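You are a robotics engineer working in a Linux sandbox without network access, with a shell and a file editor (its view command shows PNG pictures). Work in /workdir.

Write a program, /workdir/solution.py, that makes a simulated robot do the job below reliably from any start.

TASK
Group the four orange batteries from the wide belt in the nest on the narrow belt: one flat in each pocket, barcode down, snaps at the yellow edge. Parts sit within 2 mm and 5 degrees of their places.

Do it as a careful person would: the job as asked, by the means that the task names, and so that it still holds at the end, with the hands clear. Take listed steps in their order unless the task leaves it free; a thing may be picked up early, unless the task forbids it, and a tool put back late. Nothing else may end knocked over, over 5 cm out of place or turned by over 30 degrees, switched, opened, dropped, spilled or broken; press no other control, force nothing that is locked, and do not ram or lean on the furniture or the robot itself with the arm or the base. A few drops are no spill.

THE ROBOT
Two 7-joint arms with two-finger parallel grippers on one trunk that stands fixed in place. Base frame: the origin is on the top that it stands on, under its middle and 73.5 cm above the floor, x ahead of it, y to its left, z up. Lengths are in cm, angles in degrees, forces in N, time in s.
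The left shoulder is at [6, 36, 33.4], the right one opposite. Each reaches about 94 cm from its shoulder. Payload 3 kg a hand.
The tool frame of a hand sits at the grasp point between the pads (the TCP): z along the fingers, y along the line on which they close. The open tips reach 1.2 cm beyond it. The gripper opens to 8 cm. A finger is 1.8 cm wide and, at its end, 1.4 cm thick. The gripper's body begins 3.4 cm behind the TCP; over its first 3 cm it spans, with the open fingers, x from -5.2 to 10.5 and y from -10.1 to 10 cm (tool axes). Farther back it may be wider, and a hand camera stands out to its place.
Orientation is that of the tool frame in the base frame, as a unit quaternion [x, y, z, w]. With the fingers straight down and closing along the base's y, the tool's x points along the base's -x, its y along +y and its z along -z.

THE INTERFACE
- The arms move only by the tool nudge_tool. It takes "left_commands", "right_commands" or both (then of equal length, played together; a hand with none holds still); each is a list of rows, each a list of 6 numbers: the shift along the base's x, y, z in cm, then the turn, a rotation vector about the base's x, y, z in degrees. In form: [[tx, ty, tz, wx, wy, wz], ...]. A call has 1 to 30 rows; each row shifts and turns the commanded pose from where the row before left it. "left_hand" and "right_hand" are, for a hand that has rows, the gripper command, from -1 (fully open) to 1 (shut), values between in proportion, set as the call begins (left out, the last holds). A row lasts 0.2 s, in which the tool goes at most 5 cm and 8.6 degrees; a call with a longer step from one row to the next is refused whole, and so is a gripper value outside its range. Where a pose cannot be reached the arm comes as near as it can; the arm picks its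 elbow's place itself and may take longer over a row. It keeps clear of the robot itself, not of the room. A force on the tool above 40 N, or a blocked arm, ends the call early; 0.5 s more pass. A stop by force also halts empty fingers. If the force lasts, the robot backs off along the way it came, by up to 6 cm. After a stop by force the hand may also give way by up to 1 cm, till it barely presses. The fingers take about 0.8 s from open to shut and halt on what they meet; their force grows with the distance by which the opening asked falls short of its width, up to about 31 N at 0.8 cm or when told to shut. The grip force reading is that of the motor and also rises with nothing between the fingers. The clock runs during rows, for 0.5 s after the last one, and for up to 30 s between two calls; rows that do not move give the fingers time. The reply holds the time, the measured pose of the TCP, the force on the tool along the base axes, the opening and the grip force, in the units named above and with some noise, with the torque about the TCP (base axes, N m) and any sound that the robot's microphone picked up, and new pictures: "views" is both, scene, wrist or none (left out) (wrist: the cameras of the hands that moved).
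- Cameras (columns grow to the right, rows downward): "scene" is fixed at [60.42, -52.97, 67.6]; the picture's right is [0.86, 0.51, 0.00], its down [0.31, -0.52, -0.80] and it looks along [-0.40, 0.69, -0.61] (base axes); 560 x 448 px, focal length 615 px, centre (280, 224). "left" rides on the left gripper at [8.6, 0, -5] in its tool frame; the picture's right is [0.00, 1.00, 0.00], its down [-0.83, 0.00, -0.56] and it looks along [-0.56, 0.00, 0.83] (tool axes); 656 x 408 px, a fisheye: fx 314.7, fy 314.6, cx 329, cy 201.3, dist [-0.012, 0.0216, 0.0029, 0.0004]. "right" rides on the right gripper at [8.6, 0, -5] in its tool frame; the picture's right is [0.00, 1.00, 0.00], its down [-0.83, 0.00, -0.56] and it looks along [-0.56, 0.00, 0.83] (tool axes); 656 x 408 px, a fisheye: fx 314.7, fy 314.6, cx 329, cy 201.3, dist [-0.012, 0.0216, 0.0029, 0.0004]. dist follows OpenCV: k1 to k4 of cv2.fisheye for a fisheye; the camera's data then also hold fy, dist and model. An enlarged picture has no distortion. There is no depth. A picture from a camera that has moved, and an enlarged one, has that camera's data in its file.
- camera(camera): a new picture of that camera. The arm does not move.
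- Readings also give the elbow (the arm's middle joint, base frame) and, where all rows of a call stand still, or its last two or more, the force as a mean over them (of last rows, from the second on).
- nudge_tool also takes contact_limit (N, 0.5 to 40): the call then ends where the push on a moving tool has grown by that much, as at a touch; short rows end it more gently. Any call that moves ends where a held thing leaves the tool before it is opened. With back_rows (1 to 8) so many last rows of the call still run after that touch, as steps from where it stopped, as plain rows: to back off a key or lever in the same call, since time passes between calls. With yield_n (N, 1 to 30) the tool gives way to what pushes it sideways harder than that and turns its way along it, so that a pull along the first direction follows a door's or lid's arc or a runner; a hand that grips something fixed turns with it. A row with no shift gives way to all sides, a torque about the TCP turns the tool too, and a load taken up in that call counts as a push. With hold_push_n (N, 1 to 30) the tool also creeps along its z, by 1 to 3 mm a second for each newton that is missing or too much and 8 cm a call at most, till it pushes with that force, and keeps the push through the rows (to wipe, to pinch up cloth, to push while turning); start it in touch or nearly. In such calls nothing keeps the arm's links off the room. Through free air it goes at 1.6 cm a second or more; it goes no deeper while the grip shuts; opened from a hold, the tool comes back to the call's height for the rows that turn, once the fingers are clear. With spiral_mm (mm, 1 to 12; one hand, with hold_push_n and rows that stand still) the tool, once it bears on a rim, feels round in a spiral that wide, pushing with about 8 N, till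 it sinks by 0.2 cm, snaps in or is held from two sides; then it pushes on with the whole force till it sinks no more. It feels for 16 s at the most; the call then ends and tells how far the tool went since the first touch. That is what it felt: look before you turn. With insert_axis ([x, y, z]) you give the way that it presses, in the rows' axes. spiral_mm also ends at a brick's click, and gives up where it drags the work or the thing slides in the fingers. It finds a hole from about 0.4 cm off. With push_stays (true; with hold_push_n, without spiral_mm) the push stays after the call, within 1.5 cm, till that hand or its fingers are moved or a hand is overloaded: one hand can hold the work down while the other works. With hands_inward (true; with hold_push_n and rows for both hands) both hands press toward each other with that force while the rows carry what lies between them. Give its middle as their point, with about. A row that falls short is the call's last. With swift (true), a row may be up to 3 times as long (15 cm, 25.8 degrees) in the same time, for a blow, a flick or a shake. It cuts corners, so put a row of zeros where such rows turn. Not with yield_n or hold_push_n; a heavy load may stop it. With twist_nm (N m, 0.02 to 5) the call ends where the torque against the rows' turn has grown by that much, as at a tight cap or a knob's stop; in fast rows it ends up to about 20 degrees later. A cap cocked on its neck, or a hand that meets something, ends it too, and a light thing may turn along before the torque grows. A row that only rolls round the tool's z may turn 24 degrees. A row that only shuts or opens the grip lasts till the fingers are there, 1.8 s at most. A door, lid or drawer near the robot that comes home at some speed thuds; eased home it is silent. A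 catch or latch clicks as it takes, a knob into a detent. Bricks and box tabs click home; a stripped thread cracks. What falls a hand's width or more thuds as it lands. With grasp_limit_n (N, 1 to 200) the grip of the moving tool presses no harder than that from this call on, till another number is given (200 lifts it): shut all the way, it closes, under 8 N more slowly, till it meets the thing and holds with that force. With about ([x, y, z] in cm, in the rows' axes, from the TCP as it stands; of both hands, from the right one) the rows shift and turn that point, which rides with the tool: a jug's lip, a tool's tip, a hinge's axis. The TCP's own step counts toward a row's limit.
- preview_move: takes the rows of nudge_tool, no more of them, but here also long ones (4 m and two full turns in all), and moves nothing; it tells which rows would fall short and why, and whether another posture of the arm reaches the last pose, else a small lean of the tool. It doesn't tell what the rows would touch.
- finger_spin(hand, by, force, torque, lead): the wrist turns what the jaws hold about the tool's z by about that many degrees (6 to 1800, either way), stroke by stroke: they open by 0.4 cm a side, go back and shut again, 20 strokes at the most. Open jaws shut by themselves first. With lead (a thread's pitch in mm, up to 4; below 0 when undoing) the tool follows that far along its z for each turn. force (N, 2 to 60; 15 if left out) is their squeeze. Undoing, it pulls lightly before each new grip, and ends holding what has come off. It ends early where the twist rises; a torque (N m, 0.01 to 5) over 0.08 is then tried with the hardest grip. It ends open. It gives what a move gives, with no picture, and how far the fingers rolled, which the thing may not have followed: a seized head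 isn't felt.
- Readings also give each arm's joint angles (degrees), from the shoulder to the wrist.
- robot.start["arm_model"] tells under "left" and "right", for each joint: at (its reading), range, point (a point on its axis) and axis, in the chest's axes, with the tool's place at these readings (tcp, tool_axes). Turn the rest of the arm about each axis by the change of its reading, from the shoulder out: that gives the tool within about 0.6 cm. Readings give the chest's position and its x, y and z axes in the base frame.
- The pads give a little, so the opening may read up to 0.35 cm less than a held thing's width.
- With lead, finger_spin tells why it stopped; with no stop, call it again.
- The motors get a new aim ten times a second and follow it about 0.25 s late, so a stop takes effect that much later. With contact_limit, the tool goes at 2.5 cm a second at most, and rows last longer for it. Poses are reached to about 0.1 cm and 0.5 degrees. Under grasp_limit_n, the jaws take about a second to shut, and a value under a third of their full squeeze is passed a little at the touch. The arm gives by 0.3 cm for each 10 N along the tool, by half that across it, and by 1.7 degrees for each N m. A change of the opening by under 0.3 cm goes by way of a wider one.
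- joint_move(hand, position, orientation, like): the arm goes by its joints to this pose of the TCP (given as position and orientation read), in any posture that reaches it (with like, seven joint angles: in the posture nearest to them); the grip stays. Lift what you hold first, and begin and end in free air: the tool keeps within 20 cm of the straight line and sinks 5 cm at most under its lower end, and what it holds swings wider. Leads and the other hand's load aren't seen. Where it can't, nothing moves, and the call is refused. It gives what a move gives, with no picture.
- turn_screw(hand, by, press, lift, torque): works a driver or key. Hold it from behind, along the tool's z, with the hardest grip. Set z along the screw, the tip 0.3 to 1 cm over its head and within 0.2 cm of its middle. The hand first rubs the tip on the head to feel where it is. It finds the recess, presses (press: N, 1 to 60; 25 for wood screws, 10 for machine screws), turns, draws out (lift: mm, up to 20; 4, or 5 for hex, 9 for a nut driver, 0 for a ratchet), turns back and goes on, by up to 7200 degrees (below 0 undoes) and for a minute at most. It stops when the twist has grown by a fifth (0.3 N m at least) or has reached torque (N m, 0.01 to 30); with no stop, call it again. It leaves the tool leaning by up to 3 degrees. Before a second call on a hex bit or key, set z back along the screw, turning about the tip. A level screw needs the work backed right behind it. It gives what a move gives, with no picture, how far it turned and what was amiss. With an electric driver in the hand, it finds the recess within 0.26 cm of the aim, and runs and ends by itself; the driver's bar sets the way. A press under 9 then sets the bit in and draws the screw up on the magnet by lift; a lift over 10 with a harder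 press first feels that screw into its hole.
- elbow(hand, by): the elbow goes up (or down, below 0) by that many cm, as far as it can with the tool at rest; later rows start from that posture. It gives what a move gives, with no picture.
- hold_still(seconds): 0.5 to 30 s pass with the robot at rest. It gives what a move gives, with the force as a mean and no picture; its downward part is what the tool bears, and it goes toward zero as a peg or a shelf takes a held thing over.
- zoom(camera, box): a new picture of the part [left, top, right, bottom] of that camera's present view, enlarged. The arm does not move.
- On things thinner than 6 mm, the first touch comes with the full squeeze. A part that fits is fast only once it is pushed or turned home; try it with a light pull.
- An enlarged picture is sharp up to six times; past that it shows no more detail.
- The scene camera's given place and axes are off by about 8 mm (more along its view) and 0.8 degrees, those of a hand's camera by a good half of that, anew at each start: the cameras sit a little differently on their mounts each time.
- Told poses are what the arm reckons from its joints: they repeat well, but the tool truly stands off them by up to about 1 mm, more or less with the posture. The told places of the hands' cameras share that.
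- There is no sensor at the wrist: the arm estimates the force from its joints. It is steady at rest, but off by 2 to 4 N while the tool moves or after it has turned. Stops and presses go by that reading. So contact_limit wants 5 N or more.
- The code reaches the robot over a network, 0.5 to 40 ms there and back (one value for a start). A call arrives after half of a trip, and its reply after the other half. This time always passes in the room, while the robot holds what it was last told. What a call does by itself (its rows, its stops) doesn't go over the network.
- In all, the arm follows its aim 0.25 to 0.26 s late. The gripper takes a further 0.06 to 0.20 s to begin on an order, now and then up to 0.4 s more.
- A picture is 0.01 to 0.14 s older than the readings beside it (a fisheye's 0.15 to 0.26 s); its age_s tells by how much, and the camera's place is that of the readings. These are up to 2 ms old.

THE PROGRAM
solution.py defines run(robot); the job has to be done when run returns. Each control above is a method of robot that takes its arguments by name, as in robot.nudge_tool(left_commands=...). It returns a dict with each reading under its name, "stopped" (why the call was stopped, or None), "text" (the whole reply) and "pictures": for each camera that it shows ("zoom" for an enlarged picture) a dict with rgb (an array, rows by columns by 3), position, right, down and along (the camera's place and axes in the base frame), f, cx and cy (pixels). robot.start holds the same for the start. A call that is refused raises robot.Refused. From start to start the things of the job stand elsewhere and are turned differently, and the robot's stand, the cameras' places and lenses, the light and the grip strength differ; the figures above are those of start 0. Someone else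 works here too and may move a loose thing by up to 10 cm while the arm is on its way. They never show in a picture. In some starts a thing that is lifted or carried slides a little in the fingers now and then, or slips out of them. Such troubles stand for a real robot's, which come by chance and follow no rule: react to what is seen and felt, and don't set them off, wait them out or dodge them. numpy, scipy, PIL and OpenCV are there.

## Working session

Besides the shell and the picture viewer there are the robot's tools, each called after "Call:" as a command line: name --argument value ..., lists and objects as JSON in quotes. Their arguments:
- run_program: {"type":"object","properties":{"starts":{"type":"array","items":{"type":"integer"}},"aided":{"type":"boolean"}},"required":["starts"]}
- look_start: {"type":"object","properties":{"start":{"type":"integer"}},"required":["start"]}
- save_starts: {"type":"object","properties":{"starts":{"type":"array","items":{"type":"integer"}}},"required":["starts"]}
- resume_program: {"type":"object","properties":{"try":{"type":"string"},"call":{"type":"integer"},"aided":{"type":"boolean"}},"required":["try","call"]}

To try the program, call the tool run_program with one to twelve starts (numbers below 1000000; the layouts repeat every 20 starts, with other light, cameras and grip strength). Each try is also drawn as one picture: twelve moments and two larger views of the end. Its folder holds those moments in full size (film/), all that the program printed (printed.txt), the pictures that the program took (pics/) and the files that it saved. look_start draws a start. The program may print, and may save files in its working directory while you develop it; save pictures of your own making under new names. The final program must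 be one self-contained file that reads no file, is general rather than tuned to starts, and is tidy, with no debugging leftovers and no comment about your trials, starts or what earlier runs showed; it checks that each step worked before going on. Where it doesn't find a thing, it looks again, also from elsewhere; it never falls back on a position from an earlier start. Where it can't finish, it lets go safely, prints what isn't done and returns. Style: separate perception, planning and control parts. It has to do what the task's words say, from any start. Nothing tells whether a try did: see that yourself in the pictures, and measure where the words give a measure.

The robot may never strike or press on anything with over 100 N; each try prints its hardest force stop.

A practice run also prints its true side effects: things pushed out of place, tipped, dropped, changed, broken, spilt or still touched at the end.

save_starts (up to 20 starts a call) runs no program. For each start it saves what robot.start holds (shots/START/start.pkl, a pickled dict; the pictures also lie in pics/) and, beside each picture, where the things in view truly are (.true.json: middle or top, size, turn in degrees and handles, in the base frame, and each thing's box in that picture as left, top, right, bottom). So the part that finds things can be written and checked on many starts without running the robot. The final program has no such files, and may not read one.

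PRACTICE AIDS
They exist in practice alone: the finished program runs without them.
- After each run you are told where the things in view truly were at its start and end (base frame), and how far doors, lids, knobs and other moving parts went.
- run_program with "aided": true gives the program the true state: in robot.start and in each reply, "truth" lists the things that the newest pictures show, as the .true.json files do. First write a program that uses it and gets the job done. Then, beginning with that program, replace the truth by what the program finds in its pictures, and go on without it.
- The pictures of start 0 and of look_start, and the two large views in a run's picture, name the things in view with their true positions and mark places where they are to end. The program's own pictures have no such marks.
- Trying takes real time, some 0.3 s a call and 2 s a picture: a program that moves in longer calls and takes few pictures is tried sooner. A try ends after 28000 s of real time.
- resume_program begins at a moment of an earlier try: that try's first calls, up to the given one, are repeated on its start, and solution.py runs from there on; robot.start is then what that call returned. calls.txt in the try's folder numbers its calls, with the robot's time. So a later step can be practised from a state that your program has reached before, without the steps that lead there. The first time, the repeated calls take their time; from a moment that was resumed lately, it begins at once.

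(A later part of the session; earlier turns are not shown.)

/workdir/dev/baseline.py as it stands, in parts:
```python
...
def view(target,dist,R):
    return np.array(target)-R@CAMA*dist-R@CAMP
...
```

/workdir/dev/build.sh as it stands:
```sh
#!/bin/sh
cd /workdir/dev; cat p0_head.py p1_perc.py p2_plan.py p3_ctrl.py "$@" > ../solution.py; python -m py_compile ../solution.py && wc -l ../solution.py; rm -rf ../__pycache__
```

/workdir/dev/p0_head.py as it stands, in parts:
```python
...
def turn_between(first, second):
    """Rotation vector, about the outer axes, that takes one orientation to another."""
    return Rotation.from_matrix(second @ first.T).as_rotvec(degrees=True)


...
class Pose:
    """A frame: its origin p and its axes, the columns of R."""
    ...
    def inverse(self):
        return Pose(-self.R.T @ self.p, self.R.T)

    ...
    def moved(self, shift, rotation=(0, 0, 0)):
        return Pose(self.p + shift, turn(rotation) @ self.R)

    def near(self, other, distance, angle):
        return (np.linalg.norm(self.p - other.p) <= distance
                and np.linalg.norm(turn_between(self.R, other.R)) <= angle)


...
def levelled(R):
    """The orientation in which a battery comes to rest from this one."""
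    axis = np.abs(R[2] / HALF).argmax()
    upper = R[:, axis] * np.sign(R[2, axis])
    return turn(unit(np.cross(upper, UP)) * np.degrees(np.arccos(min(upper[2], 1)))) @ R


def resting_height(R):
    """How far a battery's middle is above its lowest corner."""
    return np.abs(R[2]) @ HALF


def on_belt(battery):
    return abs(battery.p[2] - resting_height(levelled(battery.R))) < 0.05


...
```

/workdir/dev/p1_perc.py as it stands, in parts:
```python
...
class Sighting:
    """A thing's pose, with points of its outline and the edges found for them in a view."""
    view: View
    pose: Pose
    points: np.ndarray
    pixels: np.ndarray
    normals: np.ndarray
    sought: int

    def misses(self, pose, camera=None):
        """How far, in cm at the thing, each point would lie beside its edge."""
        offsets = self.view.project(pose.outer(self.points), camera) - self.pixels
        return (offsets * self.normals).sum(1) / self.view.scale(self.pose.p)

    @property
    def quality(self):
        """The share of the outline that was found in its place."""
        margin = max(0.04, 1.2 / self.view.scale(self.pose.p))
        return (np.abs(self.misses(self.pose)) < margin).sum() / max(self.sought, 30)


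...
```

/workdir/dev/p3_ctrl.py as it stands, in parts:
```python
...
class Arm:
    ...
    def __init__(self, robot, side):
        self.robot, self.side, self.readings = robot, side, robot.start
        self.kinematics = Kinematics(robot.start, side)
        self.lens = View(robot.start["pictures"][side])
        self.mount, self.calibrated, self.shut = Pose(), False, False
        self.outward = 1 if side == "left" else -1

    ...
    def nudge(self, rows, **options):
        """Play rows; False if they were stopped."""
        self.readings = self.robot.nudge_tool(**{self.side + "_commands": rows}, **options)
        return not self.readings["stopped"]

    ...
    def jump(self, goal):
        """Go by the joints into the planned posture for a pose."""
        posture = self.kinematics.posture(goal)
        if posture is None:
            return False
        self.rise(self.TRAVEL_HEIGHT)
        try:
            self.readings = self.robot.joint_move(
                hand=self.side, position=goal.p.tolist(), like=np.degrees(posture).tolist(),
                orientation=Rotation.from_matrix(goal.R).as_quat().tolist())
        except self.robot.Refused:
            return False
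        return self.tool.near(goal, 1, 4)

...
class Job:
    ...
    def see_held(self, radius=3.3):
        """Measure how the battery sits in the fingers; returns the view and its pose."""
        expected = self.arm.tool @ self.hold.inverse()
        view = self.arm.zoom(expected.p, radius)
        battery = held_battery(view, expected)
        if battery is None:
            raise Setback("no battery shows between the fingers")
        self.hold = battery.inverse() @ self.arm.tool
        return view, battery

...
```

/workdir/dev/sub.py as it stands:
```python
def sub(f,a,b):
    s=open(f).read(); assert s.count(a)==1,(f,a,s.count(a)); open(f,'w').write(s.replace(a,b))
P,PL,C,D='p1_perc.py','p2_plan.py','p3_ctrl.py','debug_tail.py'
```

```bash
cd /workdir/dev; cat > e1.py <<'EOF'
from sub import *
H='p0_head.py'
sub(H,'''    return abs(battery.p[2] - resting_height(levelled(battery.R))) < 0.05
''','''    flat = resting_height(levelled(battery.R))
    return abs(battery.p[2] - flat) < 0.05 and resting_height(battery.R) < flat + 0.02
''')
sub(C,'''        self.robot, self.side, self.readings = robot, side, robot.start
''','''        self.robot, self.side = robot, side
        self.take_in(robot.start)
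''')
sub(C,'''    @property
    def tool(self):
        orientation = Rotation.from_quat(self.readings[self.side + "_orientation"])
        return Pose(self.readings[self.side + "_position"], orientation.as_matrix())
''','''    def take_in(self, readings, commanded=None):
        """Note a reply. Rows start from the commanded pose, about which the tool wanders."""
        orientation = Rotation.from_quat(readings[self.side + "_orientation"])
        tool = Pose(readings[self.side + "_position"], orientation.as_matrix())
        if commanded and not readings["stopped"] and tool.near(commanded, 0.25, 1.5):
            tool = commanded.moved((tool.p - commanded.p) / 4, turn_between(commanded.R, tool.R) / 4)
        self.readings, self.tool = readings, tool
''')
sub(C,'''        self.readings = self.robot.nudge_tool(**{self.side + "_commands": rows}, **options)
''','''        commanded = self.tool
        for row in rows:
            commanded = commanded.moved(row[:3], row[3:])
        self.take_in(self.robot.nudge_tool(**{self.side + "_commands": rows}, **options), commanded)
''')
sub(C,'''            self.readings = self.robot.joint_move(
                hand=self.side, position=goal.p.tolist(), like=np.degrees(posture).tolist(),
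                orientation=Rotation.from_matrix(goal.R).as_quat().tolist())
''','''            self.take_in(self.robot.joint_move(
                hand=self.side, position=goal.p.tolist(), like=np.degrees(posture).tolist(),
                orientation=Rotation.from_matrix(goal.R).as_quat().tolist()))
''')
sub(C,'''        self.hold = battery.inverse() @ self.arm.tool
        return view, battery''','''        self.hold = battery.inverse() @ view.tool
        return view, battery''')
EOF
python e1.py && ./build.sh debug_tail.py
```

```text
1578 ../solution.py
```

Call:
run_program --starts '[35,37,38,39,45,42]' --aided true

```text
start 35: the program ran to its end; ended at 188 s after 165 calls; force stops 0; side effects: none; picture: runs/013_start35/film.png
truly, at the start (base frame, cm): rechargeable battery middle [37.2, -17.1, 0.9], turned 87.0 degrees; rechargeable battery middle [41.6, 8.5, 0.9], turned -179.0 degrees; rechargeable battery middle [37.4, 40.1, 0.9], turned 29.0 degrees; rechargeable battery middle [40.4, 25.5, 0.9], turned -41.0 degrees; block battery middle [47.3, -8.6, 0.9], turned 85.0 degrees; block battery middle [47.0, -11.4, 0.9], turned 84.0 degrees; block battery middle [47.5, -5.8, 0.9], turned 84.0 degrees; block battery middle [47.9, -3.0, 0.9], turned 84.0 degrees; block battery middle [71.5, -9.6, 0.9], turned 90.0 degrees; block battery middle [71.4, -12.4, 0.9], turned 90.0 degrees; block battery middle [71.5, -15.2, 0.9], turned 90.0 degrees; block battery middle [71.1, -2.4, 0.9], turned 90.0 degrees; block battery middle [71.2, -18.0, 0.9], turned 89.0 degrees; block battery middle [44.7, -18.3, 0.9], turned 90.0 degrees; block battery middle [71.3, 0.4, 0.9], turned 90.0 degrees; block battery middle [44.8, -21.1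, 0.9], turned 90.0 degrees
truly, at the end (base frame, cm): rechargeable battery middle [63.7, 11.8, 2.0], turned 90.0 degrees; rechargeable battery middle [63.7, 16.0, 2.0], turned 90.0 degrees; rechargeable battery middle [63.7, 3.4, 2.0], turned 90.0 degrees; rechargeable battery middle [63.7, 7.7, 2.0], turned 90.0 degrees; block battery middle [49.5, 43.1, 0.9], turned 35.0 degrees; block battery middle [50.0, 50.4, 0.9], turned 72.0 degrees; block battery middle [50.8, 55.3, 0.9], turned 80.0 degrees; block battery middle [47.7, 34.0, 0.9], turned 114.0 degrees; block battery middle [71.0, 44.3, 0.9], turned 91.0 degrees; block battery middle [71.1, 47.1, 0.9], turned 90.0 degrees; block battery middle [71.1, 49.9, 0.9], turned 92.0 degrees; block battery middle [48.9, 31.5, 0.9], turned 115.0 degrees; block battery middle [71.0, 52.7, 0.9], turned 91.0 degrees; block battery middle [71.3, 36.9, 0.9], turned 90.0 degrees; block battery middle [49.9, 28.8, 0.9], turned 113.0 degrees; block battery middle [46.5, 61.7, 0.9], turned 125.0 degrees
Done: all four batteries are seated in the nest.

start 37: the program ran to its end; ended at 287 s after 262 calls; force stops 0; side effects: none; picture: runs/013_start37/film.png
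truly, at the start (base frame, cm): rechargeable battery middle [30.1, -14.7, 0.9], turned 150.0 degrees; rechargeable battery middle [31.2, 14.3, 0.9], turned -150.0 degrees; rechargeable battery middle [29.1, -0.9, 0.9], turned -84.0 degrees; rechargeable battery middle [32.7, 7.2, 0.9], turned 64.0 degrees; block battery middle [66.2, -18.0, 0.9], turned 89.0 degrees; block battery middle [66.5, -15.2, 0.9], turned 90.0 degrees; block battery middle [66.4, -12.4, 0.9], turned 90.0 degrees; block battery middle [66.5, -9.6, 0.9], turned 90.0 degrees; block battery middle [66.1, -2.4, 0.9], turned 90.0 degrees; block battery middle [66.3, 0.4, 0.9], turned 90.0 degrees; block battery middle [42.0, -11.4, 0.9], turned 84.0 degrees; block battery middle [39.7, -18.3, 0.9], turned 90.0 degrees; block battery middle [39.8, -21.1, 0.9], turned 90.0 degrees; block battery middle [42.3, -8.6, 0.9], turned 85.0 degrees; block battery middle [39.8, -23.9, 0.9], turned 90.0 degrees; block battery middle [42.5, -5.8, 0.9], turned 84.0 degrees
truly, at the end (base frame, cm): rechargeable battery middle [58.8, 15.9, 2.0], turned 90.0 degrees; rechargeable battery middle [58.8, 3.3, 2.0], turned 90.0 degrees; rechargeable battery middle [58.8, 11.7, 2.0], turned 90.0 degrees; rechargeable battery middle [58.9, 7.5, 2.0], turned 90.0 degrees; block battery middle [66.0, 44.3, 0.9], turned 91.0 degrees; block battery middle [66.1, 47.1, 0.9], turned 90.0 degrees; block battery middle [66.1, 49.9, 0.9], turned 92.0 degrees; block battery middle [66.0, 52.7, 0.9], turned 91.0 degrees; block battery middle [66.3, 36.9, 0.9], turned 90.0 degrees; block battery middle [66.2, 34.1, 0.9], turned 91.0 degrees; block battery middle [66.3, 31.3, 0.9], turned 91.0 degrees; block battery middle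 [42.7, 34.0, 0.9], turned 114.0 degrees; block battery middle [43.9, 31.5, 0.9], turned 115.0 degrees; block battery middle [66.4, 28.5, 0.9], turned 91.0 degrees; block battery middle [44.9, 28.8, 0.9], turned 113.0 degrees; block battery middle [46.2, 26.4, 0.9], turned 114.0 degrees
Setback: a battery slipped out of the fingers.
Setback: a battery slipped out of the fingers.
Setback: a battery slipped out of the fingers.
Setback: a battery slipped out of the fingers.
Setback: a battery slipped out of the fingers.
Done: all four batteries are seated in the nest.

start 38: the program ran to its end; ended at 210 s after 179 calls; force stops 0; side effects: none; picture: runs/013_start38/film.png
truly, at the start (base frame, cm): rechargeable battery middle [20.1, -17.8, 0.9], turned 56.0 degrees; rechargeable battery middle [23.5, -7.7, 0.9], turned -35.0 degrees; rechargeable battery middle [23.5, 12.7, 0.9], turned -47.0 degrees; rechargeable battery middle [18.3, 22.7, 0.9], turned 40.0 degrees; block battery middle [56.4, -27.4, 0.9], turned 90.0 degrees; block battery middle [56.5, -30.2, 0.9], turned 90.0 degrees; block battery middle [56.5, -24.6, 0.9], turned 90.0 degrees; block battery middle [56.2, -33.0, 0.9], turned 89.0 degrees; block battery middle [56.1, -17.4, 0.9], turned 90.0 degrees; block battery middle [56.3, -14.6, 0.9], turned 90.0 degrees; block battery middle [56.3, -11.8, 0.9], turned 91.0 degrees; block battery middle [56.2, -9.0, 0.9], turned 90.0 degrees; block battery middle [56.1, 32.1, 0.9], turned 90.0 degrees; block battery middle [56.1, 34.9, 0.9], turned 92.0 degrees; block battery middle [56.0, 29.3, 0.9], turned 91.0 degrees; block battery middle [56.0, 37.7, 0.9], turned 91.0 degrees
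truly, at the end (base frame, cm): rechargeable battery middle [48.8, -3.5, 2.0], turned 90.0 degrees; rechargeable battery middle [48.8, 0.8, 2.0], turned 90.0 degrees; rechargeable battery middle [48.8, -11.9, 2.0], turned 90.0 degrees; rechargeable battery middle [48.8, -7.7, 2.0], turned 90.0 degrees; block battery middle [56.2, -33.0, 0.9], turned 89.0 degrees; block battery middle [56.5, -30.2, 0.9], turned 90.0 degrees; block battery middle [56.4, -27.4, 0.9], turned 90.0 degrees; block battery middle [35.8, 40.3, 0.9], turned 80.0 degrees; block battery middle [56.5, -24.6, 0.9], turned 90.0 degrees; block battery middle [35.0, 35.4, 0.9], turned 72.0 degrees; block battery middle [56.3, 21.9, 0.9], turned 90.0 degrees; block battery middle [31.5, 46.7, 0.9], turned 125.0 degrees; block battery middle [56.2, 19.1, 0.9], turned 91.0 degrees; block battery middle [29.7, -41.7, 0.9], turned 90.0 degrees; block battery middle [29.8, -38.9, 0.9], turned 90.0 degrees; block battery middle [34.5, 28.1, 0.9], turned 35.0 degrees
Done: all four batteries are seated in the nest.

start 39: the program ran to its end; ended at 200 s after 170 calls; force stops 0; side effects: none; picture: runs/013_start39/film.png
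truly, at the start (base frame, cm): rechargeable battery middle [27.5, -34.8, 0.9], turned -132.0 degrees; rechargeable battery middle [31.0, -17.9, 0.9], turned 29.0 degrees; rechargeable battery middle [35.0, -2.0, 0.9], turned -75.0 degrees; rechargeable battery middle [29.6, 12.8, 0.9], turned -133.0 degrees; block battery middle [46.2, 11.4, 0.9], turned 114.0 degrees; block battery middle [44.9, 13.8, 0.9], turned 113.0 degrees; block battery middle [43.9, 16.5, 0.9], turned 115.0 degrees; block battery middle [42.1, 4.8, 0.9], turned 93.0 degrees; block battery middle [66.2, 6.6, 0.9], turned 91.0 degrees; block battery middle [42.2, 2.0, 0.9], turned 93.0 degrees; block battery middle [66.4, 13.5, 0.9], turned 91.0 degrees; block battery middle [66.3, 3.8, 0.9], turned 92.0 degrees; block battery middle [42.7, 19.0, 0.9], turned 114.0 degrees; block battery middle [66.3, 16.3, 0.9], turned 91.0 degrees; block battery middle [42.2, -0.8, 0.9], turned 93.0 degrees; block battery middle [66.2, 1.0, 0.9], turned 91.0 degrees
truly, at the end (base frame, cm): rechargeable battery middle [58.8, -7.5, 2.0], turned 90.0 degrees; rechargeable battery middle [58.8, -3.4, 2.0], turned 90.0 degrees; rechargeable battery middle [58.8, 0.9, 2.0], turned 90.0 degrees; rechargeable battery middle [58.8, -11.7, 2.0], turned 90.0 degrees; block battery middle [48.8, 54.3, 0.9], turned 95.0 degrees; block battery middle [45.8, 40.3, 0.9], turned 80.0 degrees; block battery middle [66.0, 37.7, 0.9], turned 91.0 degrees; block battery middle [43.2, 50.7, 0.9], turned 40.0 degrees; block battery middle [41.5, 46.7, 0.9], turned 125.0 degrees; block battery middle [66.1, 34.9, 0.9], turned 92.0 degrees; block battery middle [45.0, 35.4, 0.9], turned 72.0 degrees; block battery middle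 [66.2, -33.0, 0.9], turned 89.0 degrees; block battery middle [39.7, -41.7, 0.9], turned 90.0 degrees; block battery middle [66.1, 32.1, 0.9], turned 90.0 degrees; block battery middle [44.0, 58.1, 0.9], turned 55.0 degrees; block battery middle [39.8, -38.9, 0.9], turned 90.0 degrees
Done: all four batteries are seated in the nest.

start 45: the program ran to its end; ended at 194 s after 163 calls; force stops 0; side effects: none; picture: runs/013_start45/film.png
truly, at the start (base frame, cm): rechargeable battery middle [31.9, -30.4, 0.9], turned 18.0 degrees; rechargeable battery middle [37.0, -19.7, 0.9], turned -77.0 degrees; rechargeable battery middle [39.9, -10.7, 0.9], turned -161.0 degrees; rechargeable battery middle [38.7, 21.4, 0.9], turned 163.0 degrees; block battery middle [51.2, 6.4, 0.9], turned 114.0 degrees; block battery middle [49.9, 8.9, 0.9], turned 113.0 degrees; block battery middle [48.9, 11.5, 0.9], turned 115.0 degrees; block battery middle [47.7, 14.0, 0.9], turned 114.0 degrees; block battery middle [47.1, -0.2, 0.9], turned 93.0 degrees; block battery middle [47.2, -3.0, 0.9], turned 93.0 degrees; block battery middle [71.4, 8.5, 0.9], turned 91.0 degrees; block battery middle [71.3, 11.3, 0.9], turned 91.0 degrees; block battery middle [71.2, 1.6, 0.9], turned 91.0 degrees; block battery middle [47.2, -5.8, 0.9], turned 93.0 degrees; block battery middle [71.2, 14.1, 0.9], turned 91.0 degrees; block battery middle [71.3, -1.2, 0.9], turned 92.0 degrees
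truly, at the end (base frame, cm): rechargeable battery middle [63.8, -12.4, 2.0], turned 90.0 degrees; rechargeable battery middle [63.8, -8.2, 2.0], turned 90.0 degrees; rechargeable battery middle [63.8, -4.0, 2.0], turned 90.0 degrees; rechargeable battery middle [63.8, -16.7, 2.0], turned 90.0 degrees; block battery middle [53.8, 49.3, 0.9], turned 95.0 degrees; block battery middle [48.2, 45.7, 0.9], turned 40.0 degrees; block battery middle [49.0, 53.1, 0.9], turned 55.0 degrees; block battery middle [46.5, 41.7, 0.9], turned 125.0 degrees; block battery middle [44.7, -46.7, 0.9], turned 90.0 degrees; block battery middle [44.8, -43.9, 0.9], turned 90.0 degrees; block battery middle [50.8, 35.4, 0.9], turned 80.0 degrees; block battery middle [44.8, -41.1, 0.9], turned 90.0 degrees; block battery middle [44.7, -38.3, 0.9], turned 90.0 degrees; block battery middle [70.8, 45.9, 0.9], turned 88.0 degrees; block battery middle [70.8, 43.1, 0.9], turned 88.0 degrees; block battery middle [71.0, 48.7, 0.9], turned 89.0 degrees
Done: all four batteries are seated in the nest.

start 42: the program ran to its end; ended at 345 s after 289 calls; force stops 0; side effects: none; picture: runs/013_start42/film.png
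truly, at the start (base frame, cm): rechargeable battery middle [25.2, -19.2, 0.9], turned -157.0 degrees; rechargeable battery middle [25.2, 31.5, 0.9], turned -174.0 degrees; rechargeable battery middle [24.9, 51.6, 0.9], turned 38.0 degrees; rechargeable battery middle [24.4, 40.4, 0.9], turned 88.0 degrees; block battery middle [61.2, 6.0, 0.9], turned 90.0 degrees; block battery middle [61.3, 3.2, 0.9], turned 91.0 degrees; grouping nest middle [53.8, 9.5, 0.9], turned 90.0 degrees; block battery middle [61.3, 0.4, 0.9], turned 90.0 degrees; block battery middle [61.1, -2.4, 0.9], turned 90.0 degrees; block battery middle [61.4, 13.2, 0.9], turned 91.0 degrees; block battery middle [61.2, 16.0, 0.9], turned 91.0 degrees; block battery middle [61.3, 18.8, 0.9], turned 92.0 degrees; block battery middle [61.5, -9.6, 0.9], turned 90.0 degrees; block battery middle [61.2, 21.6, 0.9], turned 91.0 degrees; block battery middle [61.4, -12.4, 0.9], turned 90.0 degrees; block battery middle [61.5, -15.2, 0.9], turned 90.0 degrees
truly, at the end (base frame, cm): rechargeable battery middle [53.8, 15.9, 2.0], turned 90.0 degrees; rechargeable battery middle [53.8, 3.2, 2.0], turned 90.0 degrees; rechargeable battery middle [53.8, 7.4, 2.0], turned 90.0 degrees; rechargeable battery middle [53.8, 11.7, 2.0], turned 90.0 degrees; block battery middle [61.1, 47.1, 0.9], turned 90.0 degrees; block battery middle [61.0, 44.3, 0.9], turned 91.0 degrees; block battery middle [61.0, 49.9, 0.9], turned 92.0 degrees; block battery middle [61.0, 52.7, 0.9], turned 91.0 degrees; block battery middle [61.3, 36.9, 0.9], turned 90.0 degrees; block battery middle [61.2, 34.1, 0.9], turned 91.0 degrees; block battery middle [60.7, 60.3, 0.9], turned 89.0 degrees; block battery middle [61.3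, 31.3, 0.9], turned 91.0 degrees; block battery middle [40.0, 50.4, 0.9], turned 72.0 degrees; block battery middle [39.5, 43.1, 0.9], turned 35.0 degrees; block battery middle [60.8, 63.1, 0.9], turned 88.0 degrees; block battery middle [40.8, 55.3, 0.9], turned 80.0 degrees
Setback: a battery slipped out of the fingers.
Setback: a battery slipped out of the fingers.
Setback: a battery slipped out of the fingers.
Setback: found no way to a battery.
Setback: a battery slipped out of the fingers.
Setback: a battery is out of reach that way.
Done: all four batteries are seated in the nest.
```

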